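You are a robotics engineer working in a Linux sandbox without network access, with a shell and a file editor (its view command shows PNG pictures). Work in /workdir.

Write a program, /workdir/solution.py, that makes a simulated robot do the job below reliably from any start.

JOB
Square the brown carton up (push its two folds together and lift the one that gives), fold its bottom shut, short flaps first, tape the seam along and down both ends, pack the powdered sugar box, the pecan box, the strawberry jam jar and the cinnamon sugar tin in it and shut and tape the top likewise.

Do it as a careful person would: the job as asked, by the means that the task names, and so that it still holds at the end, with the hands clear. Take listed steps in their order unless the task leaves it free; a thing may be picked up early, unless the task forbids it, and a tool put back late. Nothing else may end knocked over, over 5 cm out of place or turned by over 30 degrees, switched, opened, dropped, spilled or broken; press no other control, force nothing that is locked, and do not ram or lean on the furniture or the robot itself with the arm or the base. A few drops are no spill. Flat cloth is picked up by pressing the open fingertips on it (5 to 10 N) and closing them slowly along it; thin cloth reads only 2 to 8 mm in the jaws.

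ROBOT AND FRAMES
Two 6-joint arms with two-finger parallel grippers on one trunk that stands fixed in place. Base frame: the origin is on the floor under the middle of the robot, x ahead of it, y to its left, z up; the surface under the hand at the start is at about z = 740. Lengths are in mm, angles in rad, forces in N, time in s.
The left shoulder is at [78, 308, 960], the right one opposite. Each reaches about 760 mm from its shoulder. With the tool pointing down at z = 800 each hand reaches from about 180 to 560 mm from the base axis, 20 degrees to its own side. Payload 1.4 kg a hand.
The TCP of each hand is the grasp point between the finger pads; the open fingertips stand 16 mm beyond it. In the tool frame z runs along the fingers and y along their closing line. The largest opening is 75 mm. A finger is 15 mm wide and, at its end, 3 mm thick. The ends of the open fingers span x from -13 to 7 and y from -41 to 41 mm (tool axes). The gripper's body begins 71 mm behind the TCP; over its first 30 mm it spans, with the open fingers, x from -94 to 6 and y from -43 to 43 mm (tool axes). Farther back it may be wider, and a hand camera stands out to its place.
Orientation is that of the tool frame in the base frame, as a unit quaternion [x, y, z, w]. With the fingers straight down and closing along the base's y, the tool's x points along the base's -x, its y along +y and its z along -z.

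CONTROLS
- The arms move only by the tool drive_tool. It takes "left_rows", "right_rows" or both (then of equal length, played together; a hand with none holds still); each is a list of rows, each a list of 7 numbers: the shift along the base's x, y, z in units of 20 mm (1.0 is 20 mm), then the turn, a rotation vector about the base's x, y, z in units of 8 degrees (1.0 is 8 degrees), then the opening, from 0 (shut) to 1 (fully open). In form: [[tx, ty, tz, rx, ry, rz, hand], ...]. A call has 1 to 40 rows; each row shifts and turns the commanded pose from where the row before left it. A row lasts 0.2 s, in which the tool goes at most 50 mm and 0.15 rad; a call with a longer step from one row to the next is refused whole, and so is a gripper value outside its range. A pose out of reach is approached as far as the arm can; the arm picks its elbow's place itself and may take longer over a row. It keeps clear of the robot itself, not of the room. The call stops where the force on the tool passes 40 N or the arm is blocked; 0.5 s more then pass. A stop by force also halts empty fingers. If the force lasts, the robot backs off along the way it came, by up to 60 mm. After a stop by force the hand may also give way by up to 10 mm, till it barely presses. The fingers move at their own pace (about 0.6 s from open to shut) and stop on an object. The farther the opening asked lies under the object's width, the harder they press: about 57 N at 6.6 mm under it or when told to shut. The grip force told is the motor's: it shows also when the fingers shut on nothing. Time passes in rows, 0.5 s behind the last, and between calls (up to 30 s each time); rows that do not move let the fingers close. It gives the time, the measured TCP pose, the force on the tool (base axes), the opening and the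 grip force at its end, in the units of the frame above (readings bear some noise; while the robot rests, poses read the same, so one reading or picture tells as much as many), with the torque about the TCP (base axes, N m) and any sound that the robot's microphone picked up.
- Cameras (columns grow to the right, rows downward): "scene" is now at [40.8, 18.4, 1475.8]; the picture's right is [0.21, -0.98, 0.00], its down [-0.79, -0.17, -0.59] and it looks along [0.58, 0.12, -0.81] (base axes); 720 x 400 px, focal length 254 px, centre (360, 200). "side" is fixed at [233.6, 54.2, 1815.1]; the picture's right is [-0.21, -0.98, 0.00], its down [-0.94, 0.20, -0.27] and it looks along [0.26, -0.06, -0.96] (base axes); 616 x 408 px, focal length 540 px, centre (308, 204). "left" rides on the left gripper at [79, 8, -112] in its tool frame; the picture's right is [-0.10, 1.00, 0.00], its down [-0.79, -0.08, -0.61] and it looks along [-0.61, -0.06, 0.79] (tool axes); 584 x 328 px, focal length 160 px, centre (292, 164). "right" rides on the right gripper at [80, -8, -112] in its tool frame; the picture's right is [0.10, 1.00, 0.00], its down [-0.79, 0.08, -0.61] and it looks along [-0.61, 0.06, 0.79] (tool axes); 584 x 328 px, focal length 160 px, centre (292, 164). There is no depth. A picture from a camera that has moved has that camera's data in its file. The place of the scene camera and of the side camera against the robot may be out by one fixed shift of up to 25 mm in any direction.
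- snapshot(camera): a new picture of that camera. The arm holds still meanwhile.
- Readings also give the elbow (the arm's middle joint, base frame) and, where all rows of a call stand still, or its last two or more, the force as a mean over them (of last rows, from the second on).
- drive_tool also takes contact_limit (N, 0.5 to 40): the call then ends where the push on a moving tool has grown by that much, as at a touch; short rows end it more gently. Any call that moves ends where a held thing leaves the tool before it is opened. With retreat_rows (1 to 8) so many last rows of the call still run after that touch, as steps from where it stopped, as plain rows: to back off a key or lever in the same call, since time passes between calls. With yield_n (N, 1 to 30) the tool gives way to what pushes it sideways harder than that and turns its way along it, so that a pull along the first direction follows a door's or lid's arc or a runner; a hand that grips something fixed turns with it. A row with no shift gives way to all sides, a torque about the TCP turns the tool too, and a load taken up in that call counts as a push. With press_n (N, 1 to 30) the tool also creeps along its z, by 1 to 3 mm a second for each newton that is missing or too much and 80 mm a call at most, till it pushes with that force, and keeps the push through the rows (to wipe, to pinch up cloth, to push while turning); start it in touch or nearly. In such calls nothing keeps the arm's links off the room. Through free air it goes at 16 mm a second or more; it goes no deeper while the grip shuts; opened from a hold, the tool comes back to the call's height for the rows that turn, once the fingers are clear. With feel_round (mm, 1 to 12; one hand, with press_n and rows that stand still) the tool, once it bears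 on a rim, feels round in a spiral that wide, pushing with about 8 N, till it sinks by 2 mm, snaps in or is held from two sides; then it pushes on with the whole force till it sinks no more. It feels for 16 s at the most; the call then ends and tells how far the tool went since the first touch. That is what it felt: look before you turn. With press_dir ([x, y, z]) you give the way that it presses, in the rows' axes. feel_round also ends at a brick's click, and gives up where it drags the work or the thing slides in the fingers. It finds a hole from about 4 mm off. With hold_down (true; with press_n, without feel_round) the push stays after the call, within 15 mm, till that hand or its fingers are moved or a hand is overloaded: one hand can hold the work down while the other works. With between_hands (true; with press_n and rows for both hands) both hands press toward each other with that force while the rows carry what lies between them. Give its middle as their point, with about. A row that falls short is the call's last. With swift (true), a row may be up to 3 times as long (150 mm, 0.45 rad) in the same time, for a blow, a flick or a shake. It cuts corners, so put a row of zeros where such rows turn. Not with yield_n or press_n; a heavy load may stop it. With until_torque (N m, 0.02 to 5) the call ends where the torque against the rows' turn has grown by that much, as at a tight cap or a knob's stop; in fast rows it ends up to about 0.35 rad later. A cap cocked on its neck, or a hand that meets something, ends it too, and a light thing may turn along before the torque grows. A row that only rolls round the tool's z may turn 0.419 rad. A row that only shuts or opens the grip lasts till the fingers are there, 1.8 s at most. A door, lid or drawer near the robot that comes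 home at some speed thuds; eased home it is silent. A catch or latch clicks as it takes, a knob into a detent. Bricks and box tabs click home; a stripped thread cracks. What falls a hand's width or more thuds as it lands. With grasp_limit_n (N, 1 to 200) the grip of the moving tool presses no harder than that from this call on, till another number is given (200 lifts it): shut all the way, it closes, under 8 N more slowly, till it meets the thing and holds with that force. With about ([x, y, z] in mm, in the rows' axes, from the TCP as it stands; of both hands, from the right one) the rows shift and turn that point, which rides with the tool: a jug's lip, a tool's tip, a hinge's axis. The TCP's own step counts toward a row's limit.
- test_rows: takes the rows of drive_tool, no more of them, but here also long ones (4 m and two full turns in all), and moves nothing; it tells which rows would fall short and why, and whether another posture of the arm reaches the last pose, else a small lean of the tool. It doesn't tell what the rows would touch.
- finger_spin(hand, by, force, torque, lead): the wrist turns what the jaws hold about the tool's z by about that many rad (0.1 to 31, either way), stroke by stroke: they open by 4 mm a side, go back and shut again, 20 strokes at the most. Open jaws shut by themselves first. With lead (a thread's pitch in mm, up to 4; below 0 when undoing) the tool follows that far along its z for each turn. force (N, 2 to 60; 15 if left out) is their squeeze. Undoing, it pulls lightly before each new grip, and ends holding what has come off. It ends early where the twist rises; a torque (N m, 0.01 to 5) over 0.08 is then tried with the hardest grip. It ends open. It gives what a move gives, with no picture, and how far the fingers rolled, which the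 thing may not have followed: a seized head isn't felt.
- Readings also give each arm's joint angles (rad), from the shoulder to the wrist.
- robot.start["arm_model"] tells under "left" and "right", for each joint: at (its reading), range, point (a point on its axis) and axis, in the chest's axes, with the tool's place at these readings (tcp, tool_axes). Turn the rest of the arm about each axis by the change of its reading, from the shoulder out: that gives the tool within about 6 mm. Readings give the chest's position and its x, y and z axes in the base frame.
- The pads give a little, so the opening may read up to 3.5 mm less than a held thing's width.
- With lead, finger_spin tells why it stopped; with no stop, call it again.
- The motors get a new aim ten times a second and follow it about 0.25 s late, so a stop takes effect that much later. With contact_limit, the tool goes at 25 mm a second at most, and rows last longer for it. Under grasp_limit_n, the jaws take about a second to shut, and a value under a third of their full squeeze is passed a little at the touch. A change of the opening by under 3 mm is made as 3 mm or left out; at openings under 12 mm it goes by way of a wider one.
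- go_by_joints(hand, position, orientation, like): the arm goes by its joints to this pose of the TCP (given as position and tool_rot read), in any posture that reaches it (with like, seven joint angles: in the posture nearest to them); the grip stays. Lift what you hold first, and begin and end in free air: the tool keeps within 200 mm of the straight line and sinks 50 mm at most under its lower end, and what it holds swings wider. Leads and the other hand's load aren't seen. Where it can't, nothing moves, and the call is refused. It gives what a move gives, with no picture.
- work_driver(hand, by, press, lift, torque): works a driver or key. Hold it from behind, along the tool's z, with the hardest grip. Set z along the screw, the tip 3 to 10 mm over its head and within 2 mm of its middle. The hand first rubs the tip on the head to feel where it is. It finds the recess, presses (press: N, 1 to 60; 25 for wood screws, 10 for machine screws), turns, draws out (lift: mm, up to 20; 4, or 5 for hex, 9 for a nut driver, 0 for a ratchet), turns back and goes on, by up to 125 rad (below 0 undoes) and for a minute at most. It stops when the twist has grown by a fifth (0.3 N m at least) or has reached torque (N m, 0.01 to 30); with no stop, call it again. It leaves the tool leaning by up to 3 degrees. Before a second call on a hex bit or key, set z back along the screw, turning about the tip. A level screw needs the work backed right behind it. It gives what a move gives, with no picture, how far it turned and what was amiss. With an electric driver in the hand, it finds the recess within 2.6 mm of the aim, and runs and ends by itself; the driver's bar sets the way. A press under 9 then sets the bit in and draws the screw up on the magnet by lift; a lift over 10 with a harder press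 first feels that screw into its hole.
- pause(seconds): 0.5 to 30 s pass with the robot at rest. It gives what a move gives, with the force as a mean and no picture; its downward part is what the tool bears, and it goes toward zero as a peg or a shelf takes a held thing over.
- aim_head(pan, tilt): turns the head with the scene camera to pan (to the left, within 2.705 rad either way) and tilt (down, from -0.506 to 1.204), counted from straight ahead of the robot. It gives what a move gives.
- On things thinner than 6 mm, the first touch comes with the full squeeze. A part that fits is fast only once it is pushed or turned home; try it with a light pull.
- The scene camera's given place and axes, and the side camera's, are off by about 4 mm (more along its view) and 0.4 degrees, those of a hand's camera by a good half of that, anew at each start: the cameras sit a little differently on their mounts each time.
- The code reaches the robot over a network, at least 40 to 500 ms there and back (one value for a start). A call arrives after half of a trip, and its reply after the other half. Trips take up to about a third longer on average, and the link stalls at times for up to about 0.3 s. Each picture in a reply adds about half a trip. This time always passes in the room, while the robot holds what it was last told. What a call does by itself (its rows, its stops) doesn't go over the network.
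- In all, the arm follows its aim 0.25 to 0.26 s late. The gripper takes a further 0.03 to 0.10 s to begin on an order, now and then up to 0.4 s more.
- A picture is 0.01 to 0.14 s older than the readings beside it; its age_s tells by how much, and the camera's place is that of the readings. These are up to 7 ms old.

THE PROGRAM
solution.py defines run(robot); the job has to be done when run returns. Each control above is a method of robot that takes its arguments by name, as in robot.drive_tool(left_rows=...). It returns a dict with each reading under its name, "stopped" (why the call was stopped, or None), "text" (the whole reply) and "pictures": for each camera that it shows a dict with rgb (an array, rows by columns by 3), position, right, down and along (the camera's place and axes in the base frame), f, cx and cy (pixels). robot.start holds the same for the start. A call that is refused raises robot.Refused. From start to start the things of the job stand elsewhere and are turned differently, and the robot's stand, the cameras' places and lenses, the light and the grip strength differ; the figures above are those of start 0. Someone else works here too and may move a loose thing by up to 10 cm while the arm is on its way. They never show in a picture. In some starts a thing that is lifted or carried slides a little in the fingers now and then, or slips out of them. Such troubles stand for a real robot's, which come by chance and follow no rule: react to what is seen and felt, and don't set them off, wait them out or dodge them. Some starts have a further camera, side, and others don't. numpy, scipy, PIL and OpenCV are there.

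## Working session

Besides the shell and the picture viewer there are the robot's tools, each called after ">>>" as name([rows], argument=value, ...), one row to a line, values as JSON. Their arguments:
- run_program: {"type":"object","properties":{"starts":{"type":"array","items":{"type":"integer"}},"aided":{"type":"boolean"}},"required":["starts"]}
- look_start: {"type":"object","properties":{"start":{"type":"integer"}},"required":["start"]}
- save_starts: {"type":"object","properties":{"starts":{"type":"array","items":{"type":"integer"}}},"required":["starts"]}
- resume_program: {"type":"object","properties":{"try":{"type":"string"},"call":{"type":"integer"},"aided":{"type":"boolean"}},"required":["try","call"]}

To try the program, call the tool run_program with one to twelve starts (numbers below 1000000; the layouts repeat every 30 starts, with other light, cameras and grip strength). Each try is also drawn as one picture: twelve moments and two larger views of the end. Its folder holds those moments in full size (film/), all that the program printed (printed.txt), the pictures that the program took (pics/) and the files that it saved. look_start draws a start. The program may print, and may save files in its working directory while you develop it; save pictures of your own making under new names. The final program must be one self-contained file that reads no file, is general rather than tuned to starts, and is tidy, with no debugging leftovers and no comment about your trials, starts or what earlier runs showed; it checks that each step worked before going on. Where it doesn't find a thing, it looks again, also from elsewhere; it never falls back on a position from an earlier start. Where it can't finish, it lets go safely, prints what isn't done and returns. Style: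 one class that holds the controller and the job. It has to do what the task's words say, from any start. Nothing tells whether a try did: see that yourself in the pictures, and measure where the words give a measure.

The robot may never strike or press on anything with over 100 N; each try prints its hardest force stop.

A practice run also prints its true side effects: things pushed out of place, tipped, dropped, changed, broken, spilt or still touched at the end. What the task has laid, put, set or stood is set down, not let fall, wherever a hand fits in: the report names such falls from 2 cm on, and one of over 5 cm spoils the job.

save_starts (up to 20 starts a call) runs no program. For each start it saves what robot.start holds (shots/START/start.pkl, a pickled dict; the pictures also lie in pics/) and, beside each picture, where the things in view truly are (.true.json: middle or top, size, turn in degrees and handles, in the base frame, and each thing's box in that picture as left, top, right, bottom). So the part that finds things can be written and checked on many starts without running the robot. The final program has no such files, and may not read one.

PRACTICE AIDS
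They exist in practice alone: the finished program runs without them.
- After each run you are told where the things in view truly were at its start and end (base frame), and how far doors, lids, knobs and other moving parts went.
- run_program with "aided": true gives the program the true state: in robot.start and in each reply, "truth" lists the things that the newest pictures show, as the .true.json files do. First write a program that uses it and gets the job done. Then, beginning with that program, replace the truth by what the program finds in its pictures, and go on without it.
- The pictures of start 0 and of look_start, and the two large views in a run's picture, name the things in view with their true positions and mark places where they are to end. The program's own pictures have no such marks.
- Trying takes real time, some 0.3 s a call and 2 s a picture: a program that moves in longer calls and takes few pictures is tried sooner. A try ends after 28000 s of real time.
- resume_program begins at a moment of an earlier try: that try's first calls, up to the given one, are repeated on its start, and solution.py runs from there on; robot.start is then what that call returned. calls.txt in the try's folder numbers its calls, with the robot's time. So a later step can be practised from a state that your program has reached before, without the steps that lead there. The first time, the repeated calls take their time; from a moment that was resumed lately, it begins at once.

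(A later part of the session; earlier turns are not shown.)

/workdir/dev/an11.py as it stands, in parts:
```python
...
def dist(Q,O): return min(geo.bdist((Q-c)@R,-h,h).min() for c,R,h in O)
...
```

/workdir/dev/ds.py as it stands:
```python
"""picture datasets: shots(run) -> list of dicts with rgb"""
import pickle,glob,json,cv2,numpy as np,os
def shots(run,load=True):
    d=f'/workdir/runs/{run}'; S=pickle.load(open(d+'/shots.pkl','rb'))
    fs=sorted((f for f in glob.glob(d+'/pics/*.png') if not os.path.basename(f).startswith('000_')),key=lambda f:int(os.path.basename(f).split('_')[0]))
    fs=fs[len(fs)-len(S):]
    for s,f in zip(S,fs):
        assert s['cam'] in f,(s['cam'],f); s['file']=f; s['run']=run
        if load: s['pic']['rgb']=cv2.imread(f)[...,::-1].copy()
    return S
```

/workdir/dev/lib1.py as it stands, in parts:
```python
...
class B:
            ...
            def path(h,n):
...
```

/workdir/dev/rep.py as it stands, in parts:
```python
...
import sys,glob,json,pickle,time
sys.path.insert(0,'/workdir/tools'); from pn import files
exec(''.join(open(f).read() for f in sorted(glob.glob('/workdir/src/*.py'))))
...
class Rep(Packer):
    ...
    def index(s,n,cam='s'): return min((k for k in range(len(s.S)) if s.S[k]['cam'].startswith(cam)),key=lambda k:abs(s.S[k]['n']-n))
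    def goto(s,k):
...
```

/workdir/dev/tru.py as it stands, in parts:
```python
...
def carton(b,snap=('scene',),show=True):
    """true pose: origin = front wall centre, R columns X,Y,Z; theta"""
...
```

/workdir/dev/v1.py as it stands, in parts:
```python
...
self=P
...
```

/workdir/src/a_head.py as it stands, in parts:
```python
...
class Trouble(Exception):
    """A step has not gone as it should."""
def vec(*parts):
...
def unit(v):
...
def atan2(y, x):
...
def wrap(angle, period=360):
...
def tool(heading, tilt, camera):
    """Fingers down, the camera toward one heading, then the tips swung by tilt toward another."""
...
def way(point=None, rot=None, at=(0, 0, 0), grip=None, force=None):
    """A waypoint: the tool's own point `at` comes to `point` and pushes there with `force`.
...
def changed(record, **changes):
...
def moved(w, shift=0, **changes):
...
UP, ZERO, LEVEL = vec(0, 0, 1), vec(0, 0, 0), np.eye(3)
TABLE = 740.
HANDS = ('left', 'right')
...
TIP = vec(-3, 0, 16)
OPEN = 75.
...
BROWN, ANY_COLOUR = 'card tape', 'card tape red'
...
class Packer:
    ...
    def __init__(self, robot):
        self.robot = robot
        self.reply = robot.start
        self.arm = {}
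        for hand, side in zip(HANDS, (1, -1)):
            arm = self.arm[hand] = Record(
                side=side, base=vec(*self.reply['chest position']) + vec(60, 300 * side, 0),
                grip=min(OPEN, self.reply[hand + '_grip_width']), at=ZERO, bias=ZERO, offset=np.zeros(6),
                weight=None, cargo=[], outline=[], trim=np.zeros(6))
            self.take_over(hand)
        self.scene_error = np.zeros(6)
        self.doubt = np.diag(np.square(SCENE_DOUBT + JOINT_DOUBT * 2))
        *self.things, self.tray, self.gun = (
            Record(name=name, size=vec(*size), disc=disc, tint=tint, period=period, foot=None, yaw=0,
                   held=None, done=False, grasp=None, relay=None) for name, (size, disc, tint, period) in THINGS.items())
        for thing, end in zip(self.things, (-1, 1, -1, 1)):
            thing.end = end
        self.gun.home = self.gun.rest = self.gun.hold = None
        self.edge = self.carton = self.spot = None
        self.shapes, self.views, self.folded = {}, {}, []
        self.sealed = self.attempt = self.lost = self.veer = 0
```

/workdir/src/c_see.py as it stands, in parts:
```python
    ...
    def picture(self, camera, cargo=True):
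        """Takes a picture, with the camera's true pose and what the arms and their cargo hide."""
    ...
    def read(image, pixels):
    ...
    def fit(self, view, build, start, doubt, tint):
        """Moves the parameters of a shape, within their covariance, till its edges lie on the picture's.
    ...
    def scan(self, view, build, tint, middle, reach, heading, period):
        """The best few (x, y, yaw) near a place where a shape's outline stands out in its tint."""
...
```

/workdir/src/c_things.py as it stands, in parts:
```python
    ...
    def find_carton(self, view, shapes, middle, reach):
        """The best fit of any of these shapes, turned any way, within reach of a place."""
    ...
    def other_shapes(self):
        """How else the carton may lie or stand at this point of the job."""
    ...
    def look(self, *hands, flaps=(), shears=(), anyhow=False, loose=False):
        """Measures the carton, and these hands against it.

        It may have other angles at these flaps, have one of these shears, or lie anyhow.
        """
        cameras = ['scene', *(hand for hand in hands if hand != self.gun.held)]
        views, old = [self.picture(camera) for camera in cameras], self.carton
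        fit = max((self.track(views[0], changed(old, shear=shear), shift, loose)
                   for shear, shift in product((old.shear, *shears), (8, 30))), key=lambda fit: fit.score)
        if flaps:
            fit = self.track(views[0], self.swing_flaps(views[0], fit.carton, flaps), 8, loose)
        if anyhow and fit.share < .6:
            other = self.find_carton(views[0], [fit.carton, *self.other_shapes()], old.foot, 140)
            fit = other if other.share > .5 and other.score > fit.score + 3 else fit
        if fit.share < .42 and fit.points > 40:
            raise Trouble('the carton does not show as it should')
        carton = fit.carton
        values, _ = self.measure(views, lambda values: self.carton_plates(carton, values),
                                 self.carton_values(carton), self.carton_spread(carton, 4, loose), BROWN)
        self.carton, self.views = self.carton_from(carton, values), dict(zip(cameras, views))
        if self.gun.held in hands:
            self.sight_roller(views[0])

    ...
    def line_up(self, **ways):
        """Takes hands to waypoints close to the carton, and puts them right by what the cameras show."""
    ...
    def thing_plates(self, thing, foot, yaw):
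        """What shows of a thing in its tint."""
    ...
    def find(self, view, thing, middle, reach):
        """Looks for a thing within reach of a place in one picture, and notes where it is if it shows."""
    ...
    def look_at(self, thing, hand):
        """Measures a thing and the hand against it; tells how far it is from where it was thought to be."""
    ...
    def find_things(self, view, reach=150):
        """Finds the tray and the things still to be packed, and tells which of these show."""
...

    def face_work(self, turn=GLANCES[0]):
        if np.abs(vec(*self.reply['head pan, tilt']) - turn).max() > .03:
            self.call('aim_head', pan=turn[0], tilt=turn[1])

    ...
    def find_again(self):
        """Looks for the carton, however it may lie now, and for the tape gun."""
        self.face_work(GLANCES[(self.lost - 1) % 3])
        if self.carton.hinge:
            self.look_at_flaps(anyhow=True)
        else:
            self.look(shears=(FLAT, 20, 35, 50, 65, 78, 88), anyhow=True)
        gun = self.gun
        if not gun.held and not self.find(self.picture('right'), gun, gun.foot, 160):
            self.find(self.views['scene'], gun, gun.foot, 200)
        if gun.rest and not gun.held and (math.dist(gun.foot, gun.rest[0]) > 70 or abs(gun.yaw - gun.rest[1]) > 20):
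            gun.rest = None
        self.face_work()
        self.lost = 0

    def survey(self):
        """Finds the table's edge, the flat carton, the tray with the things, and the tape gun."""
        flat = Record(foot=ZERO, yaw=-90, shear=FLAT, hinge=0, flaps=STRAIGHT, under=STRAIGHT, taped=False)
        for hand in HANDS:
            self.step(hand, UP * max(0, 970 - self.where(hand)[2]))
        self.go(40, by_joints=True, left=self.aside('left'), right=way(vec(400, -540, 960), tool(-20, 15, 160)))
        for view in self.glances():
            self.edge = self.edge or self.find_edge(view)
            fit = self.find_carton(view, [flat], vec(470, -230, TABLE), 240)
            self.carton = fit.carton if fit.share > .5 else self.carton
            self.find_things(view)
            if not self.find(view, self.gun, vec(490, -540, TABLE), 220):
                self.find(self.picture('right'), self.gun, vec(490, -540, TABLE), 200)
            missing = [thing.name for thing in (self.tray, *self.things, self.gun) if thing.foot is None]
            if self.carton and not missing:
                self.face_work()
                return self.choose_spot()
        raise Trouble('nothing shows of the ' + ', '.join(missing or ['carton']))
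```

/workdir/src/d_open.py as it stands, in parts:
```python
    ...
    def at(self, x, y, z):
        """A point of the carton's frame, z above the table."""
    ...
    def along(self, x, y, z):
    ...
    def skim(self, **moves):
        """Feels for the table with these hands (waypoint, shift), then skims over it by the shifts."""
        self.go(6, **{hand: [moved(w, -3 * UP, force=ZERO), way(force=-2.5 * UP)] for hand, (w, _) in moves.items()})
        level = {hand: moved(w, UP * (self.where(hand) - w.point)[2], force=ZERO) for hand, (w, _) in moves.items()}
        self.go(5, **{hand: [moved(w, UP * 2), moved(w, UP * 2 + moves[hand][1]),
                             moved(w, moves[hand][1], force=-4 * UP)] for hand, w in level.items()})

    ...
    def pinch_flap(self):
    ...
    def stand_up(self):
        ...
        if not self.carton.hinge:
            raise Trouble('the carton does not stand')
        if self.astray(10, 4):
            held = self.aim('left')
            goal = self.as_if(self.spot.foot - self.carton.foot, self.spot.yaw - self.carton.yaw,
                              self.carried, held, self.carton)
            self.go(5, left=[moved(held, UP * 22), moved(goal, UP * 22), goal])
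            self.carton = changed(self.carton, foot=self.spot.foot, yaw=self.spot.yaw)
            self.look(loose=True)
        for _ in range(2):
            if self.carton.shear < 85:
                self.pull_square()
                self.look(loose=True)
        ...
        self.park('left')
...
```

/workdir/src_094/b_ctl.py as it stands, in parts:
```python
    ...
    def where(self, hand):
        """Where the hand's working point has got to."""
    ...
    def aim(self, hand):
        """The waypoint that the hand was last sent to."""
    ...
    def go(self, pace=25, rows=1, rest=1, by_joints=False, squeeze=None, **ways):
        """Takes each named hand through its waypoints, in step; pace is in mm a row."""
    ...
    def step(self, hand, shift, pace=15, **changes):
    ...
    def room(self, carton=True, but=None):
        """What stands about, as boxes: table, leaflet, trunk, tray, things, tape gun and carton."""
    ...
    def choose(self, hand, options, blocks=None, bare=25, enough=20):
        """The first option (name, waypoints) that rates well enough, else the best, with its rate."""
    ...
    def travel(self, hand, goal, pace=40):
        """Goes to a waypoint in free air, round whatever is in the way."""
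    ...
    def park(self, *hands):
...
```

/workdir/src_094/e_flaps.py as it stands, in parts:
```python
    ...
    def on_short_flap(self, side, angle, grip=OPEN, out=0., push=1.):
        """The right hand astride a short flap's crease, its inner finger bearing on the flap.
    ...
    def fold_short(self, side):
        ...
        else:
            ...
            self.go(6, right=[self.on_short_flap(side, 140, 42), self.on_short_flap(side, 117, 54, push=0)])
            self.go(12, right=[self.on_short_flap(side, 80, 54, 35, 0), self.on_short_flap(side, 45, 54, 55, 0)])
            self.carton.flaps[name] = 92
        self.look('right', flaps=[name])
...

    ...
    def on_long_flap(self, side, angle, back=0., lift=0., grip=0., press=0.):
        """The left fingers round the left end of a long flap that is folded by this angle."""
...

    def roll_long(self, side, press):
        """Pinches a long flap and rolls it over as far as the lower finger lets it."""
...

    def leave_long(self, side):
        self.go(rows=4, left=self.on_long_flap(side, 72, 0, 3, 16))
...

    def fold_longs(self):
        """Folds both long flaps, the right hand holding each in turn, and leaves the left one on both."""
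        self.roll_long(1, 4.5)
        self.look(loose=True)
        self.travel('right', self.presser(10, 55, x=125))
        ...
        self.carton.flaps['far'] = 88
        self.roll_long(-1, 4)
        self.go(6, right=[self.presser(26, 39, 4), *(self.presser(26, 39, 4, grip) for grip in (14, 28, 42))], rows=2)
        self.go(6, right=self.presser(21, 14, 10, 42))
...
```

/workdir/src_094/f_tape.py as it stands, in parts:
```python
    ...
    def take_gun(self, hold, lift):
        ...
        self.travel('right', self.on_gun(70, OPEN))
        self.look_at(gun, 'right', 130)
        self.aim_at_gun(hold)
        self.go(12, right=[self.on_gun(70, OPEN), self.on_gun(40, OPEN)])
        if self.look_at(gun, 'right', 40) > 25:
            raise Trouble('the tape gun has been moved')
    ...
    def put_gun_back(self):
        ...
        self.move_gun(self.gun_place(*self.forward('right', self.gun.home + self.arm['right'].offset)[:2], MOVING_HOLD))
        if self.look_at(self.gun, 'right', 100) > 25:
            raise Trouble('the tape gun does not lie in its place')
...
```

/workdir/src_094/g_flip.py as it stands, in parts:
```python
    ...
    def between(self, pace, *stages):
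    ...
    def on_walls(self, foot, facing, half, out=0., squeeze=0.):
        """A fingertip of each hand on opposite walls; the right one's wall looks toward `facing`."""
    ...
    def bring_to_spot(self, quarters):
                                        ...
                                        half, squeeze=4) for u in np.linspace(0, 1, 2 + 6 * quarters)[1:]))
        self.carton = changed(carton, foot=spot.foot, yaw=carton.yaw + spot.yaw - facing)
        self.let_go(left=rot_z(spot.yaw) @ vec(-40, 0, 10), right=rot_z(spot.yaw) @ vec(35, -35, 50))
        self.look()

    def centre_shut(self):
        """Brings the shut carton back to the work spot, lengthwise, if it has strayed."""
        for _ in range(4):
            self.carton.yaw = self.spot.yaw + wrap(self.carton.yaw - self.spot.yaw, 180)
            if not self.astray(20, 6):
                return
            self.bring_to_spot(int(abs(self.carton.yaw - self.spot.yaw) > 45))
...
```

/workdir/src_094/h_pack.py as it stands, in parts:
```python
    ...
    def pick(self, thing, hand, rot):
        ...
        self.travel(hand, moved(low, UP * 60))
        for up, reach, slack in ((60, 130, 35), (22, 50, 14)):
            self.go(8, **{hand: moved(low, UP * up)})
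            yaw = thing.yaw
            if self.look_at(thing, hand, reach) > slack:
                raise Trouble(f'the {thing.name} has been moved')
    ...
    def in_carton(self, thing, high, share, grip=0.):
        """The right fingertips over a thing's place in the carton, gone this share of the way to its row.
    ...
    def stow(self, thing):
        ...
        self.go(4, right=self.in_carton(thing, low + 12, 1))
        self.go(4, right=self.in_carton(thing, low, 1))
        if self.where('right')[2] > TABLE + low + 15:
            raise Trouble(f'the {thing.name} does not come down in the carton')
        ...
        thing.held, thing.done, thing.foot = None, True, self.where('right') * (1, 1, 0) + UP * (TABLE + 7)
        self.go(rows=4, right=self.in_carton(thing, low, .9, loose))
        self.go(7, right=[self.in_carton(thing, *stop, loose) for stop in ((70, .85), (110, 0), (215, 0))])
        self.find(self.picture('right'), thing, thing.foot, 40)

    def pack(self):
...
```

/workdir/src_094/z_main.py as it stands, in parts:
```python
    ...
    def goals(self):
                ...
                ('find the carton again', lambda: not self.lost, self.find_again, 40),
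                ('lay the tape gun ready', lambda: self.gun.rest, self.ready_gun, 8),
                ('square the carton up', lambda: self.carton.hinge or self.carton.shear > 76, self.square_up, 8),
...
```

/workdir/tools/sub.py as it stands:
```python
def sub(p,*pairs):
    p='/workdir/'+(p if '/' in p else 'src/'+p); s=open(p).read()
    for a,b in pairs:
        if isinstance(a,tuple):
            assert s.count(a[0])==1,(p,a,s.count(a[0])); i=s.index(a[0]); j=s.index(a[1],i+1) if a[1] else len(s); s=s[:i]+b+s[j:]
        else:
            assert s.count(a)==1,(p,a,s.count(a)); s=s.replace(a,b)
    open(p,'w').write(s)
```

```bash
cd /workdir && cat > /tmp/e1.py <<'EOF'
import sys; sys.path.insert(0,'/workdir/tools')
from sub import sub
sub('f_tape.py',
 ("self.look_at(gun, 'right', 130)","self.look_at(gun, 'right')"),
 ("self.look_at(gun, 'right', 40) > 25","self.look_at(gun, 'right') > 25"),
 ("self.look_at(self.gun, 'right', 100) > 25","self.look_at(self.gun, 'right') > 25"))
sub('h_pack.py',
 ("for up, reach, slack in ((60, 130, 35), (22, 50, 14)):","for up, slack in ((60, 35), (22, 14)):"),
 ("self.look_at(thing, hand, reach) > slack","self.look_at(thing, hand) > slack"),
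 ("""        self.go(4, right=self.in_carton(thing, low, 1))
        if self.where""","""        self.go(4, right=[self.in_carton(thing, low, 1), way(force=-2.5 * UP)])
        if self.where"""),
 ("""        self.go(rows=4, right=self.in_carton(thing, low, .9, loose))
        self.go(7, right=[self.in_carton(thing, *stop, loose) for stop in ((70, .85), (110, 0), (215, 0))])
        self.find(self.picture('right'), thing, thing.foot, 40)
""","""        self.go(rows=4, right=self.in_carton(thing, low, .9, loose))
        self.go(7, right=[moved(self.in_carton(thing, *stop, loose), force=ZERO)
                          for stop in ((70, .85), (110, 0), (215, 0))])
"""))
sub('d_open.py',
 ("""        level = {hand: moved(w, UP * (self.where""","""        for hand in [*moves] * 3:
            if self.where(hand)[2] < self.aim(hand).point[2] - 3.5:
                self.step(hand, -8 * UP, 4)
        level = {hand: moved(w, UP * (self.where"""))
sub('c_things.py',
 ("""        if anyhow and fit.share < .6:
            other = self.find_carton(views[0], [fit.carton, *self.other_shapes()], old.foot, 140)
""","""        if fit.share < (.6 if anyhow else .52):
            other = self.find_carton(views[0], [fit.carton, *self.other_shapes() * anyhow], old.foot, 140)
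"""),
 (("""        gun = self.gun
        if not gun.held and not self.find(self.picture('right')""","        if gun.rest and not gun.held"),
  """        gun = self.gun
        if not gun.held:
            self.find_gun(self.views['scene'], gun.foot, 170)
"""),
 ("""    def face_work(self""","""    def find_gun(self, view, middle, reach):
        if not self.find(view, self.gun, middle, reach):
            self.find(self.picture('right'), self.gun, middle, reach)

    def face_work(self"""),
 ("""            if not self.find(view, self.gun, vec(490, -540, TABLE), 220):
                self.find(self.picture('right'), self.gun, vec(490, -540, TABLE), 200)
""","""            self.find_gun(view, vec(490, -540, TABLE), 220)
"""))
open('/workdir/src/c_things.py','a').write('''
    def calibrate(self):
        """Shows each hand the flat carton, to learn how far off the joints and the scene camera read."""
        for hand, roll in (('right', 180), ('right', 105), ('left', -90)):
            middle = self.at(70, 0, 130)
            out = unit((middle - self.arm[hand].base) * (1, 1, 0))
            heading = atan2(out[1], out[0])
            options = ((None, [way(middle - out * back, tool(heading, tilt, heading + roll), grip=OPEN)])
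                       for back, tilt in product(range(30, 400, 30), (0, 15, 30, 44)))
            self.park(HANDS[hand == 'left'])
            self.travel(hand, self.choose(hand, options, self.room(), 0, 12)[2][0])
            self.look(hand)
        self.park(*HANDS)
        self.look()
        self.find_things(self.views['scene'], 60)
        self.find_gun(self.views['scene'], self.gun.foot, 60)
        self.calibrated = True
''')
sub('a_head.py',("self.sealed = self.attempt = self.lost = self.veer = 0","self.calibrated = False\n        self.sealed = self.attempt = self.lost = self.veer = 0"))
sub('z_main.py',("""                ('lay the tape gun ready',""","""                ('measure the hands', lambda: self.calibrated, self.calibrate, 4),
                ('lay the tape gun ready',"""))
sub('e_flaps.py',
 ("""            self.go(12, right=[self.on_short_flap(side, 80, 54, 35, 0), self.on_short_flap(side, 45, 54, 55, 0)])
""","""            self.go(10, rows=2, right=[moved(self.on_short_flap(side, angle, OPEN, out, 0), self.along(-10 * side, 0, 0))
                                       for angle, out in ((105, 4), (80, 35), (45, 55))])
"""),
 (("    def roll_long(self, side, press):","    def leave_long"),'''    def on_shorts(self, up, press=0.):
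        """The right fingertips, wide open, on the free ends of both short flaps."""
        return way(self.at(0, -35, self.carton.hinge + up), self.tool(90, 14, -90), TIP, OPEN, -press * UP)

    def pinch_long(self, side, **others):
        """Takes a long flap in the left fingers."""
        name = 'far' if side > 0 else 'near'
        self.line_up(left=self.on_long_flap(side, self.carton.flaps[name], 60, grip=44), **others)
        self.go(10, left=self.on_long_flap(side, self.carton.flaps[name], grip=44))
        self.pinch_flap()

    def roll_long(self, side, angle, press):
        """Rolls the pinched flap over to this angle."""
        name = 'far' if side > 0 else 'near'
        angles = np.linspace(self.carton.flaps[name], angle, 6)
        self.go(10, left=[self.on_long_flap(side, a, press=press) for a in angles])
        self.carton.flaps[name] = angle
        if (self.where('left') - self.aim('left').point) @ self.along(0, side, 0) > 16:
            self.folded = []
            raise Trouble('a long flap has jammed on the short ones')

'''),
 (("        self.roll_long(1, 4.5)\n","        self.look(loose=True)"),"""        self.pinch_long(1, right=self.on_shorts(85))
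        self.go(8, right=[self.on_shorts(25), self.on_shorts(0, 3)])
        self.roll_long(1, 45, 4.5)
        self.go(12, right=[self.on_shorts(25), self.on_shorts(95)])
        self.roll_long(1, 74, 4.5)
"""),
 ("        self.roll_long(-1, 4)\n","        self.pinch_long(-1)\n        self.roll_long(-1, 74, 4)\n"))
sub('g_flip.py',
 ("""        self.carton = changed(carton, foot=spot.foot, yaw=carton.yaw + spot.yaw - facing)
""","""        self.carton = changed(carton, foot=spot.foot, yaw=carton.yaw + spot.yaw - facing)
        foot, facing = spot.foot, spot.yaw
        for _ in range(2):
            self.look()
            shift, turn = spot.foot - self.carton.foot, wrap(spot.yaw - self.carton.yaw, 90)
            if 1 < np.linalg.norm(shift) / 14 + abs(turn) / 4 < 8:
                foot, facing = foot + shift, facing + 1.2 * turn
                self.between(4, self.on_walls(foot, facing, half, squeeze=4))
                self.carton = changed(self.carton, foot=spot.foot, yaw=self.carton.yaw + turn)
"""))
EOF
python3 /tmp/e1.py && grep -n "e(\|roll_long" runs/094_start62/log.txt | grep roll_long | head -20; grep -h "roll_long" runs/094_start77/log.txt runs/094_start41/log.txt runs/093_start*/log.txt | cut -c1-170 | head -40
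```

```text
149:#156 roll_long:5 l(-90,75,231) e(-2,3,-2) F(4,0,-1) w44 | c 421,-232,126 yaw -61 th 87 lB=86 rB=93
151:#158 roll_long:7 l(-88,26,197) e(0,2,0) F(-1,0,-4) w3 | c 426,-230,126 yaw -61 th 87 bB=73 lB=88 rB=89
158:#171 roll_long:5 l(-89,-74,232) e(-1,-3,-1) F(1,0,0) w44 | c 427,-227,126 yaw -60 th 87 bB=90 lB=90 rB=90
160:#173 roll_long:7 l(-90,-26,194) e(-2,-2,-3) F(1,0,-4) w2 | c 428,-227,126 yaw -60 th 87 bB=90 fB=73 lB=90 rB=90
458:#626 roll_long:5 l(-89,75,164) e(-1,2,1) F(3,0,-1) w44 | c 421,-231,58 yaw -62 th 93 lT=77 rT=78
460:#628 roll_long:7 l(-75,-1,203) e(13,-25,76) F(-1,4,-9) w9 r(-72,-38,212) e(-3,-8,7) F(-1,3,-3) w54 | c 441,-263,105 yaw -59 th 98 up[-25,86,45] bT=18 lT=79 rT=80  >>stopped in row 27 (left hand): the arm was blocked (hand on the other arm); the commanded pose is now the meas
486:#680 roll_long:5 l(-90,71,155) e(-1,4,-7) F(4,0,0) w44 | c 433,-226,58 yaw -68 th 90 bT=6 lT=77 rT=77
488:#682 roll_long:7 l(-70,-2,186) e(18,-26,59) F(-5,3,-11) w3 r(151,-181,248) e(0,2,-2) F(0,-1,2) w75 | c 498,-239,103 yaw -71 th 90 up[-15,38,91] bT=13 lT=77 rT=77  >>stopped in row 27 (left hand): the arm was blocked; the commanded pose is now the measured one
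#166 roll_long:5 l(-90,73,232) e(-2,1,0) F(1,0,0) w44 | c 439,-239,126 yaw -56 th 87 lB=84 rB=96
#168 roll_long:7 l(-90,27,200) e(-2,3,3) F(2,0,-5) w3 | c 442,-238,127 yaw -56 th 87 bB=74 lB=88 rB=89
#185 roll_long:5 l(-89,-72,232) e(-1,0,-1) F(4,0,-1) w44 | c 437,-227,126 yaw -55 th 87 bB=90 lB=90 rB=90
#187 roll_long:7 l(-89,-29,197) e(-1,-5,1) F(0,1,-4) w3 | c 440,-226,126 yaw -56 th 88 bB=90 fB=73 lB=90 rB=90
#239 roll_long:5 l(-86,70,233) e(2,-1,0) F(-4,0,1) w44 | c 422,-213,126 yaw -57 th 87 lB=82 rB=100
#241 roll_long:7 l(-86,23,197) e(2,-1,1) F(-1,0,-4) w3 | c 423,-215,126 yaw -57 th 87 bB=73 lB=88 rB=89
#255 roll_long:5 l(-88,-75,233) e(0,-3,0) F(1,0,0) w44 | c 424,-213,126 yaw -57 th 87 bB=90 lB=90 rB=90
#257 roll_long:7 l(-88,-26,197) e(0,-2,1) F(0,0,-4) w2 | c 425,-214,126 yaw -57 th 88 bB=90 fB=73 lB=90 rB=90
#105 roll_long:5 l(-89,73,232) e(-1,1,0) F(-1,0,1) w44 | c 428,-239,126 yaw -57 th 87 lB=86 rB=93
#107 roll_long:7 l(-89,22,194) e(-1,-2,-2) F(1,1,-5) w3 | c 430,-238,127 yaw -58 th 87 bB=74 lB=88 rB=89
#119 roll_long:5 l(-90,-73,231) e(-2,-2,-1) F(4,0,-1) w44 | c 429,-233,126 yaw -57 th 87 bB=90 lB=90 rB=90 bT=3
#121 roll_long:7 l(-89,-21,192) e(-1,3,-4) F(0,-1,-3) w2 | c 429,-232,126 yaw -56 th 88 bB=90 fB=73 lB=90 rB=90
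#213 roll_long:5 l(-89,73,230) e(-1,0,-3) F(0,0,0) w44 | c 422,-229,126 yaw -57 th 87 lB=84 rB=93
#215 roll_long:7 l(-87,24,196) e(1,0,0) F(-1,0,-5) w3 | c 424,-229,126 yaw -60 th 87 bB=73 lB=88 rB=89
#230 roll_long:5 l(-90,-70,231) e(-2,1,-2) F(2,0,-1) w44 | c 424,-225,126 yaw -59 th 88 bB=90 lB=90 rB=90
#232 roll_long:7 l(-88,-25,193) e(0,-1,-4) F(-1,0,-4) w2 | c 426,-223,126 yaw -61 th 89 bB=90 fB=74 lB=90 rB=90 bT=3
#168 roll_long:5 l(-88,73,231) e(0,1,-1) F(0,0,0) w44 | c 433,-222,126 yaw -59 th 87 lB=83 rB=83
#170 roll_long:7 l(-87,22,193) e(1,-2,-3) F(-2,0,-4) w2 | c 435,-226,126 yaw -62 th 89 bB=73 lB=88 rB=89
#184 roll_long:5 l(-89,-71,229) e(-1,0,-3) F(0,0,0) w44 | c 435,-222,126 yaw -61 th 90 bB=90 lB=90 rB=90
#186 roll_long:7 l(-90,-23,192) e(-2,1,-4) F(2,0,-4) w2 | c 437,-222,126 yaw -61 th 90 bB=90 fB=73 lB=90 rB=90
#145 roll_long:5 l(-90,73,231) e(-2,0,-2) F(0,0,0) w44 | c 426,-234,126 yaw -56 th 87 lB=83 rB=94
#147 roll_long:7 l(-89,21,195) e(-1,-3,-1) F(2,1,-5) w3 | c 427,-235,126 yaw -57 th 87 bB=73 lB=88 rB=89
#161 roll_long:5 l(-91,-73,230) e(-3,-2,-3) F(6,0,-2) w44 | c 427,-234,126 yaw -57 th 88 bB=90 lB=90 rB=90
#163 roll_long:7 l(-91,-24,192) e(-3,0,-4) F(2,0,-4) w3 | c 430,-233,126 yaw -57 th 89 bB=90 fB=73 lB=90 rB=90 bT=3
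```

```bash
cd /workdir && cat > /tmp/e2.py <<'EOF'
import sys; sys.path.insert(0,'/workdir/tools')
from sub import sub
sub('e_flaps.py',
 (("    def roll_long(self, side, angle, press):","    def leave_long"),'''    def roll_long(self, side, *stages):
        """Rolls the pinched flap over, stage by stage, and back if it jams."""
        name = 'far' if side > 0 else 'near'
        for angle in stages:
            angles = np.linspace(self.carton.flaps[name], angle, 4)
            self.go(10, left=[self.on_long_flap(side, a, press=4.3) for a in angles])
            self.carton.flaps[name] = angle
            if np.linalg.norm(self.where('left') - self.aim('left').point) > 15:
                self.go(8, left=[self.on_long_flap(side, a) for a in np.linspace(angle, 5, 4)])
                self.carton.flaps[name], self.folded = 5, []
                raise Trouble('a long flap has jammed on the short ones')

'''),
 ("self.roll_long(1, 45, 4.5)","self.roll_long(1, 28, 45)"),
 ("self.roll_long(1, 74, 4.5)","self.roll_long(1, 74)"),
 ("self.roll_long(-1, 74, 4)","self.roll_long(-1, 35, 74)"))
EOF
python3 /tmp/e2.py && cat dev/off.py && cat dev/t11.py && cat dev/v1.py
```

```text
"""offline: a Packer on an ideal robot in one of the saved layouts"""
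import sys,glob,json,pickle,time
sys.path.insert(0,'/workdir/dev')
import lays
exec(''.join(open(f).read() for f in sorted(glob.glob('/workdir/src/*.py'))))
exec(open('/workdir/dev/edges.py').read())
np.set_printoptions(precision=0,suppress=True,linewidth=200)
NAMES={'powdered sugar box':'sugar','pecan box':'pecan','strawberry jam jar':'jar','cinnamon sugar tin':'tin'}
class Fake:
    Refused=KeyError
    def __init__(s,st): s.start=pickle.load(open(f'/workdir/shots/{st}/start.pkl','rb'))
class Off(Packer):
    def __init__(s,st,verbose=False):
        super().__init__(Fake(st)); L=lays.layout(st); s.verbose=verbose; s.stage=''; s.worst={}
        s.carton=Record(foot=L['O'],yaw=L['Y'],shear=2,hinge=0,flaps=STRAIGHT,under=STRAIGHT,taped=False); s.edge=EDGES[st][2]
        for t in s.things: t.foot=vec(*L['items'][t.name]['centre'][:2],744); t.yaw=L['items'][t.name]['yaw']
        s.tray.foot,s.tray.yaw=L['tray'][:2]
        G=json.load(open('/workdir/dev/guns.json')) if glob.glob('/workdir/dev/guns.json') else {}
        g=L['gun'] or (str(st) in G and (vec(*G[str(st)][:2],740),G[str(st)][2])) or (vec(s.edge+215,L['O'][1]-340,740),8); s.gun.foot,s.gun.yaw=g[:2]; s.choose_spot()
        for h in HANDS: sd=s.arm[h].side; s.arm[h].q=s.posture(h,way(vec(330,440*sd,970),tool(20*sd,20,180+20*sd)))[0]
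    def where(s,h): return s.aim(h).point
    def settle(s,*a): pass
    def log(s,*a): pass
    def look(s,*a,**k): pass
    def look_at(s,*a,**k): pass
    def take_over(s,h):
        if not hasattr(s.arm[h],'q'): super().take_over(h)
    def play(s,plan,rest,squeeze):
        f=sys._getframe(1)
        while f.f_code.co_name in ('play','go','step'): f=f.f_back
        trav=f.f_code.co_name=='travel'
        if trav: f=f.f_back
        n=len(next(iter(plan.values()))); mg={h:99 for h in plan}; cl={h:(99,'') for h in plan}; hh=99
        for i in sorted({*range(0,n,2),n-1}):
            for h,st in plan.items(): a=s.arm[h]; a.q,a.grip,a.force,a.at=st[i]
            for h in plan:
                a=s.arm[h]; mg[h]=min(mg[h],s.rate(h,[s.aim(h)])); o=HANDS[h=='left']
                cl[h]=min(cl[h],min((s.clearance(h,a.q,max(a.grip,50*bool(a.cargo)),[b]),f'room{j}') for j,b in enumerate(s.room(False,s.gun if 'gun' in f.f_code.co_name else f.f_locals.get('thing'))) if j),(s.clearance(h,a.q,a.grip,s.room(False)[:1],25)+5,'table'),(s.clearance(h,a.q,max(a.grip,50*bool(a.cargo)),s.carton_blocks() if trav else s.plates(),0 if trav or 'pack_thing'==f.f_code.co_name else 30),'carton'),(s.clearance(h,a.q,a.grip,s.hand_blocks(o)),'hand'))
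        bad=any(mg[h]<4 or cl[h][0]<(-9 if cl[h][1]=='carton' else 2) for h in plan)
        while f.f_code.co_name in ('line_up','between','roll','park','let_go'): f=f.f_back
        if s.verbose: print(f"   {f.f_code.co_name}:{f.f_lineno-f.f_code.co_firstlineno}{'T' if trav else ''} n{n}",*[f'{h[0]} ik {mg[h]:.0f} {cl[h][1]} {cl[h][0]:.0f};' for h in plan])
        elif bad:
            for h in plan:
                for what,v,lim in (('ik',mg[h],4),(cl[h][1],cl[h][0],-9 if cl[h][1]=='carton' else 2)):
                    k=f"{f.f_code.co_name}{'T' if trav else ''}{'^' if s.sealed else ''}.{h[0]}.{what}"
                    if v<lim: s.worst[k]=min(s.worst.get(k,99),v)
        return True
    def plates(s):
        c=s.carton
        if not c.hinge: return [block(ZERO,LEVEL,(0,0,0),(1,1,1))]
        A=rot_z(c.yaw); top=c.hinge+6+FLAP*max(0,cos(max(c.flaps['near'],c.flaps['far'])))
        return [block(c.foot,A,(-102,g*70,0),(102,g*74,top-6)) for g in (1,-1)]+[block(c.foot,A,(g*100,-70,0),(g*104,70,c.hinge+2+FLAP*(c.flaps['left']+c.flaps['right']<5)*('pack' in s.stage))) for g in (1,-1)]
"""survey on start pictures"""
exec(open('/workdir/dev/see0.py').read())
np.set_printoptions(precision=0)
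class St(Off):
    def call(s,c,**k): return s.robot.start
for st in map(int,sys.argv[1:]):
    P=St(st); L=lays.layout(st); t0=time.time(); v=P.picture('scene'); T={t['name']:t for t in json.load(open(f'shots/{st}/pics/000_scene.true.json'))['things']}
    e=P.find_line(v,(1,0,0),np.arange(150,420,4.),np.arange(-24,25,1.),0); l=P.find_line(v,TINTS['white'],np.arange(e[0]+300,e[0]+600,4.),[e[1]],8)
    o=f'{st} edge {e[0]:.0f},{e[1]:.0f} ({P.edge:.0f}) leaf {l[0]-e[0]:.0f}'
    f0=P.tray.foot; ok=P.find(v,P.tray,vec(480,130,740),260); sh=P.tray.foot-f0; o+=f' tray {sh[:2]} {P.seen.score:.2f}'
    for t in P.things:
        f0=t.foot; y0=t.yaw; P.find(v,t,P.tray.foot+UP*4,130); d=np.linalg.norm(t.foot-f0-sh); o+=f' {t.name[:3]} {P.seen.score:.2f}'+(f' !{d:.0f},{t.yaw-y0:.0f}' if d>6 or abs(t.yaw-y0)>5 else '')
    f0=P.gun.foot; y0=P.gun.yaw; P.find(v,P.gun,vec(480,-530,740),200); o+=f' gun {P.seen.score:.2f} {(P.gun.foot-f0-sh)[:2]} {P.gun.yaw-y0:.0f}'
    T=P.carton; f=P.find_carton(v,[T],vec(470,-250,740),220); o+=f' c {(f.carton.foot-T.foot-sh)[:2]} {f.carton.yaw-T.yaw:.0f} {f.share:.2f}'
    print(o,f'{time.time()-t0:.0f}s')
exec(open('/workdir/dev/rep.py').read())
P=Rep('094_54'); P.goto(P.index(62,'s'))
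print(P.carton.foot,P.carton.yaw,[(t.name[:5],I(t.foot),round(t.yaw)) for t in P.things+[P.tray]], P.arm['left'].offset.round(1), P.edge)
print({k:(I(v['centre']),round(v.get('yaw',0))) for k,v in P.sh['truth'].items() if 'wall' not in k and 'flap' not in k})
print('now', P.joints('left').round(0))
self=P
blocks = self.room(carton=False)[1:]
for tilt,(heading,side) in product((44,38,50),((20,-90),(35,-90),(5,-90),(50,-90),(-10,90),(-25,90),(20,90),(35,90))):
    ws=[way(self.at(x, 0, 0), self.tool(heading, tilt, heading + side), TIP, 0, self.along(push, 0, -5)) for x, push in ((-120, 0), (-104, 18))]
    q,m=P.posture('left',ws[1]); led=q-P.arm['left'].offset+np.degrees(P.torques('left',q,ws[1].force,TIP)/STIFFNESS)
    print(tilt,heading,side,round(m),I(q),I(led),[round(P.clearance('left',P.posture('left',w)[0],0,blocks,25)) for w in ws])
```

```bash
cd /workdir && ls shots | tr '\n' ' ' && cat dev/see0.py && cat > dev/t12.py <<'EOF'
"""item scores on start pictures: best and runner-up elsewhere"""
exec(open('/workdir/dev/see0.py').read())
np.set_printoptions(precision=0)
class St(Off):
    def call(s,c,**k): return s.robot.start
for st in map(int,sys.argv[1:]):
    P=St(st); v=P.picture('scene'); o=f'{st}'
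    f0=P.tray.foot; P.find(v,P.tray,vec(480,130,740),260); sh=P.tray.foot-f0; o+=f' tray {P.seen.score:.2f}'
    for t in P.things:
        true=t.foot+sh; middle=P.tray.foot+UP*4
        build=lambda values: P.thing_plates(t, vec(*values[:2], middle[2] + sum(values[3:])), values[2])
        res=[]
        for place in P.scan(v,build,t.tint,middle,150,0,t.period):
            fit=P.fit(v,build,vec(*place.values,0),np.diag(np.square((5,5,4,2.5))),t.tint)
            res.append((math.dist(fit.values[:2],true[:2])<15,place.score,fit.share*(fit.points>10)))
        good=max([r for r in res if r[0]],key=lambda r:r[1]*r[2],default=(0,0,0)); bad=max([r for r in res if not r[0]],key=lambda r:r[1]*r[2],default=(0,0,0))
        o+=f' | {t.name[:3]} {good[1]*100:.0f}*{good[2]*100:.0f}={good[1]*good[2]*100:.0f} x{bad[1]*100:.0f}*{bad[2]*100:.0f}={bad[1]*bad[2]*100:.0f}'
    print(o,flush=True)
EOF
(python3 dev/t12.py $(seq 0 14) > /tmp/a1 & python3 dev/t12.py $(seq 15 29) > /tmp/a2; wait); cat /tmp/a1 /tmp/a2
```

```text
0 1 10 11 12 13 14 15 16 17 18 19 2 20 21 22 23 24 25 26 27 28 29 3 4 5 6 7 8 9 """offline perception test bed"""
exec(open('/workdir/dev/off.py').read())
exec(open('/workdir/dev/aid.py').read().split('class Dev')[0])
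import ds; sys.path.insert(0,'/workdir/tools'); from sheet import sheet
np.set_printoptions(precision=1,suppress=True,linewidth=200)
class Replay(Off):
    def use(s,shot):
        s.shot=shot
        for h in HANDS:
            a=shot['arm'][h]; s.arm[h].cargo=a.cargo if isinstance(a.cargo,list) else []; s.arm[h].bias=ZERO; s.arm[h].weight=a.weight; s.arm[h].outline=[edge_points(*c) for c in s.arm[h].cargo]; s.arm[h].at=a.at
    def call(s,control,**k): return {'pictures':{k['camera']:{**s.shot['pic'],'rgb':cv2.imread(s.shot['file'])[...,::-1]}}}
    def reading(s,h): return s.shot['read'][h] if hasattr(s,'shot') else super().reading(h)
    def joints(s,h): return s.shot['q'][h]-getattr(s.shot['arm'][h],'offset',0)+s.arm[h].offset if hasattr(s,'shot') else super().joints(h)
    def width(s,h): return s.shot['w'][h]
def dataset(run):
    S=ds.shots(run,False); fl={}; th=2.
    for s in S:
        t=s['t']=true_carton(s['truth'],th)
        if not t: continue
        th=t['th']; fl.update(t['fl']); R=t['R']; W=dict(left='left',right='right',near='front',far='back')
        s['tube']=(t['c'],np.column_stack([R[:,0],R[:,2],-R[:,1]]),th,*({k:fl.get(f'{w} {e}',0) for k,w in W.items()} for e in ('bottom','top')))
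    return S
def show(P,view,plates,sc=1,box=None,spacing=6,im=None,col=(0,255,0)):
    if im is None: im=cv2.resize(cv2.imread(P.shot['file']),None,fx=sc,fy=sc,interpolation=cv2.INTER_CUBIC)
    m=P.contours(view,plates)
    for p in m.pixels: cv2.circle(im,tuple(np.int32(((p+.5)*sc-.5)*8)),6,col,-1,cv2.LINE_AA,3)
    if box and len(m.pixels):
        c=np.int32(np.clip(m.pixels.mean(0)*sc,np.array(box)/2,np.array(im.shape[1::-1])-np.array(box)/2)); im=im[c[1]-box[1]//2:c[1]+box[1]//2,c[0]-box[0]//2:c[0]+box[0]//2]
    return im
def rec(s,old=None):
    t=s['t']; r=as_record(t,old); tb=s['tube']; r.taped=False
    if r.hinge:
        R=t['R']; C=rot_z(r.yaw); loc={w:C.T@(p-t['c']) for w,p in t['W'].items()}; true=dict(front='near',back='far',left='left',right='right')
        who=dict(left=min(loc,key=lambda w:loc[w][0]),right=max(loc,key=lambda w:loc[w][0]),near=min(loc,key=lambda w:loc[w][1]),far=max(loc,key=lambda w:loc[w][1]))
        up,dn=(tb[4],tb[3]) if R[2,1]>0 else (tb[3],tb[4])
        r.flaps={k:up[true[w]] for k,w in who.items()}; r.under={k:dn[true[w]] for k,w in who.items()}
    else: r.flaps=dict(STRAIGHT); r.under=dict(STRAIGHT)
    r.taped=min(r.flaps.values())>88
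    return r
def groups(S):
    G=[];cur={}
    for s in S:
        if not s['who'].startswith('look:') and not s['who'].startswith('survey'): cur={}; continue
        cur[s['cam']]=s
        if s['cam']=='scene': G.append(cur); cur={}
    return G
class Replay2(Replay):
    look=Packer.look
    def group(s,g): s.g=g; s.use(g['scene'])
    def call(s,control,**k): sh=s.g[k['camera']]; return {'pictures':{k['camera']:{**sh['pic'],'rgb':cv2.imread(sh['file'])[...,::-1]}}}
def diff(a,b):
    d=rot_z(b.yaw).T@(a.foot-b.foot); return np.r_[d[:2],wrap(a.yaw-b.yaw,180),a.shear-b.shear,[a.flaps[k]-b.flaps[k] for k in SIDES]]
0 tray 0.50 | pow 95*64=61 x0*0=0 | pec 84*61=51 x0*0=0 | str 74*48=36 x68*28=19 | cin 95*71=68 x58*27=15
1 tray 0.35 | pow 45*0=0 x45*22=10 | pec 0*0=0 x23*15=4 | str 59*37=22 x61*26=16 | cin 0*0=0 x81*25=20
2 tray 0.47 | pow 92*50=46 x67*34=23 | pec 83*43=36 x0*0=0 | str 73*61=44 x59*31=18 | cin 93*77=72 x46*43=20
3 tray 0.46 | pow 91*45=41 x0*0=0 | pec 80*51=41 x0*0=0 | str 85*59=50 x72*30=22 | cin 88*66=59 x53*23=12
4 tray 0.44 | pow 94*68=63 x0*0=0 | pec 89*67=59 x0*0=0 | str 68*57=38 x59*24=14 | cin 84*69=59 x52*30=16
5 tray 0.46 | pow 85*57=49 x0*0=0 | pec 68*50=34 x0*0=0 | str 63*46=29 x57*32=18 | cin 93*72=67 x38*38=15
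6 tray 0.45 | pow 97*55=53 x0*0=0 | pec 91*64=58 x0*0=0 | str 68*54=37 x64*31=20 | cin 90*67=60 x64*29=18
7 tray 0.50 | pow 91*52=47 x0*0=0 | pec 85*48=41 x0*0=0 | str 71*49=35 x58*29=17 | cin 93*72=67 x51*22=11
8 tray 0.50 | pow 95*51=48 x0*0=0 | pec 94*61=57 x0*0=0 | str 77*49=38 x87*29=25 | cin 98*66=64 x52*26=14
9 tray 0.38 | pow 81*56=45 x66*41=27 | pec 70*47=33 x0*0=0 | str 64*46=29 x56*39=22 | cin 80*64=51 x40*30=12
10 tray 0.46 | pow 95*50=47 x0*0=0 | pec 90*54=49 x0*0=0 | str 0*0=0 x75*30=23 | cin 97*75=74 x59*0=0
11 tray 0.49 | pow 95*65=61 x70*39=27 | pec 78*58=46 x0*0=0 | str 73*47=35 x64*35=22 | cin 95*71=67 x41*43=18
12 tray 0.51 | pow 95*64=61 x66*42=28 | pec 92*65=59 x49*14=7 | str 75*51=39 x65*32=20 | cin 97*73=71 x50*37=19
13 tray 0.53 | pow 86*56=48 x73*18=13 | pec 94*49=46 x0*0=0 | str 81*56=45 x87*0=0 | cin 99*79=78 x57*20=12
14 tray 0.40 | pow 93*52=49 x0*0=0 | pec 89*59=53 x0*0=0 | str 75*57=43 x81*28=22 | cin 94*70=65 x48*32=15
15 tray 0.45 | pow 93*66=62 x69*43=29 | pec 71*50=36 x0*0=0 | str 69*49=33 x62*28=17 | cin 93*67=63 x39*37=15
16 tray 0.51 | pow 97*57=55 x84*40=33 | pec 94*58=54 x0*0=0 | str 94*63=59 x84*37=31 | cin 99*71=70 x63*28=18
17 tray 0.37 | pow 88*56=49 x0*0=0 | pec 74*46=34 x0*0=0 | str 69*43=30 x66*25=17 | cin 74*58=43 x58*27=16
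18 tray 0.50 | pow 89*56=50 x0*0=0 | pec 83*54=45 x0*0=0 | str 66*44=29 x63*28=18 | cin 88*72=63 x61*29=18
19 tray 0.51 | pow 96*62=59 x0*0=0 | pec 91*57=52 x0*0=0 | str 69*50=34 x75*29=22 | cin 93*70=65 x58*28=16
20 tray 0.53 | pow 97*59=58 x0*0=0 | pec 89*54=48 x0*0=0 | str 90*66=59 x60*33=20 | cin 98*78=77 x46*37=17
21 tray 0.42 | pow 93*54=50 x0*0=0 | pec 88*53=47 x0*0=0 | str 0*0=0 x61*32=20 | cin 86*76=65 x49*18=9
22 tray 0.51 | pow 95*69=66 x0*0=0 | pec 86*65=56 x0*0=0 | str 76*49=37 x69*32=22 | cin 96*71=68 x61*25=15
23 tray 0.34 | pow 94*68=64 x0*0=0 | pec 0*0=0 x35*0=0 | str 81*51=41 x73*34=25 | cin 99*80=79 x46*34=15
24 tray 0.60 | pow 96*57=54 x78*41=32 | pec 94*57=54 x0*0=0 | str 94*72=68 x83*33=27 | cin 100*79=78 x46*49=22
25 tray 0.51 | pow 95*61=58 x0*0=0 | pec 84*60=51 x0*0=0 | str 81*65=53 x77*33=26 | cin 96*72=69 x56*36=20
26 tray 0.46 | pow 92*58=53 x0*0=0 | pec 82*55=45 x0*0=0 | str 71*48=34 x75*34=25 | cin 96*68=65 x50*32=16
27 tray 0.47 | pow 90*44=39 x0*0=0 | pec 87*49=43 x0*0=0 | str 75*46=35 x64*25=16 | cin 93*71=67 x60*22=13
28 tray 0.56 | pow 97*63=61 x84*47=40 | pec 96*66=64 x65*48=31 | str 86*69=59 x86*39=33 | cin 99*80=79 x41*41=17
29 tray 0.34 | pow 86*60=51 x59*42=25 | pec 73*48=35 x0*0=0 | str 74*55=41 x46*29=13 | cin 76*66=50 x48*36=17
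```

```bash
cd /workdir && cat runs/094_start34/log.txt | cut -c1-150 | head -20; cat > dev/t13.py <<'EOF'
exec(open('/workdir/dev/rep.py').read())
for a in sys.argv[1:]:
    run,n=a.split('#'); P=Rep(run); P.goto(P.index(int(n),'s')); v=P.picture('scene'); o=a
    P.find(v,P.tray,vec(480,130,740),280); T=P.sh['truth']
    for t in P.things:
        true=vec(*T[t.name]['centre']) if t.name in T else ZERO; middle=P.tray.foot+UP*4
        build=lambda values: P.thing_plates(t, vec(*values[:2], middle[2] + sum(values[3:])), values[2])
        for tint in (t.tint,t.tint+' card',ANY_COLOUR):
            res=[]
            for place in P.scan(v,build,t.tint,middle,150,0,t.period):
                fit=P.fit(v,build,vec(*place.values,0),np.diag(np.square((5,5,4,2.5))),tint)
                res.append((math.dist(fit.values[:2],true[:2])<25,place.score,fit.share*(fit.points>10)))
            good=max([r for r in res if r[0]],key=lambda r:r[1]*r[2],default=(0,0,0)); bad=max([r for r in res if not r[0]],key=lambda r:r[1]*r[2],default=(0,0,0))
            o+=f' {good[1]*100:.0f}*{good[2]*100:.0f}={good[1]*good[2]*100:.0f} x{bad[1]*bad[2]*100:.0f};'
        o+=' |'
    print(o,flush=True)
EOF
python3 dev/t13.py 094_34#3 094_34#7 094_62#3 094_69#3 094_77#3 094_54#3 094_41#3; python3 tools/pn.py 1 3 100,60,400,260 094_34#3s
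```

```text
== find the things 0 (call 0)
#1 survey:4 l(291,404,971) e(0,0,1) F(0,0,0) w75 | c 490,-292,6 yaw -74 th 2 
#2 survey:4 r(327,-222,993) e(0,0,0) F(0,0,0) w75 | c 490,-292,6 yaw -74 th 2 
#3 survey:5 l(329,440,990) e(-1,0,0) F(0,0,0) w75 r(397,-543,959) e(-3,-3,-1) F(0,1,1) w75 | c 490,-292,6 yaw -74 th 2 
  #5 find s pecan 0.19 
  #7 find s pecan 0.18 
  #7 find s cinna 0.18 
  #9 find s pecan 0.19 
094_34#3 81*53=43 x0; 81*63=51 x0; 81*63=51 x0; | 46*43=20 x11; 46*61=28 x15; 46*62=29 x15; | 63*46=29 x14; 63*47=30 x14; 63*48=30 x14; | 49*51=25 x18; 49*42=21 x22; 49*51=25 x22; |
094_34#7 78*54=42 x0; 78*68=53 x0; 78*68=53 x0; | 44*46=20 x7; 44*64=28 x17; 44*64=28 x17; | 63*39=25 x13; 63*43=27 x17; 63*47=29 x16; | 54*31=17 x23; 54*37=20 x24; 54*41=22 x19; |
094_62#3 94*48=45 x0; 94*62=58 x0; 94*64=61 x0; | 81*50=41 x0; 81*65=53 x0; 81*64=52 x0; | 78*53=42 x20; 78*52=40 x24; 78*52=40 x24; | 99*75=74 x16; 99*69=68 x18; 99*76=75 x22; |
094_69#3 93*57=53 x27; 93*73=68 x31; 93*75=69 x32; | 90*56=50 x0; 90*64=57 x0; 90*66=60 x0; | 82*65=54 x29; 82*64=53 x32; 82*65=54 x35; | 99*77=77 x12; 99*70=70 x13; 99*75=74 x12; |
094_77#3 77*48=37 x0; 77*64=49 x0; 77*63=49 x0; | 65*40=26 x0; 65*50=33 x0; 65*53=35 x0; | 65*43=28 x17; 65*42=27 x14; 65*42=27 x13; | 63*50=31 x14; 63*51=32 x26; 63*50=31 x26; |
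094_54#3 94*61=58 x0; 94*70=66 x0; 94*71=67 x0; | 95*59=56 x0; 95*73=69 x0; 95*69=65 x0; | 93*74=69 x24; 93*72=68 x25; 93*73=68 x25; | 99*77=76 x12; 99*72=72 x11; 99*78=78 x11; |
094_41#3 91*56=50 x25; 91*58=53 x28; 91*60=54 x31; | 79*49=38 x0; 79*52=41 x0; 79*53=42 x0; | 67*43=29 x28; 67*44=29 x21; 67*46=31 x22; | 90*66=60 x13; 90*63=57 x19; 90*64=58 x20; |
```

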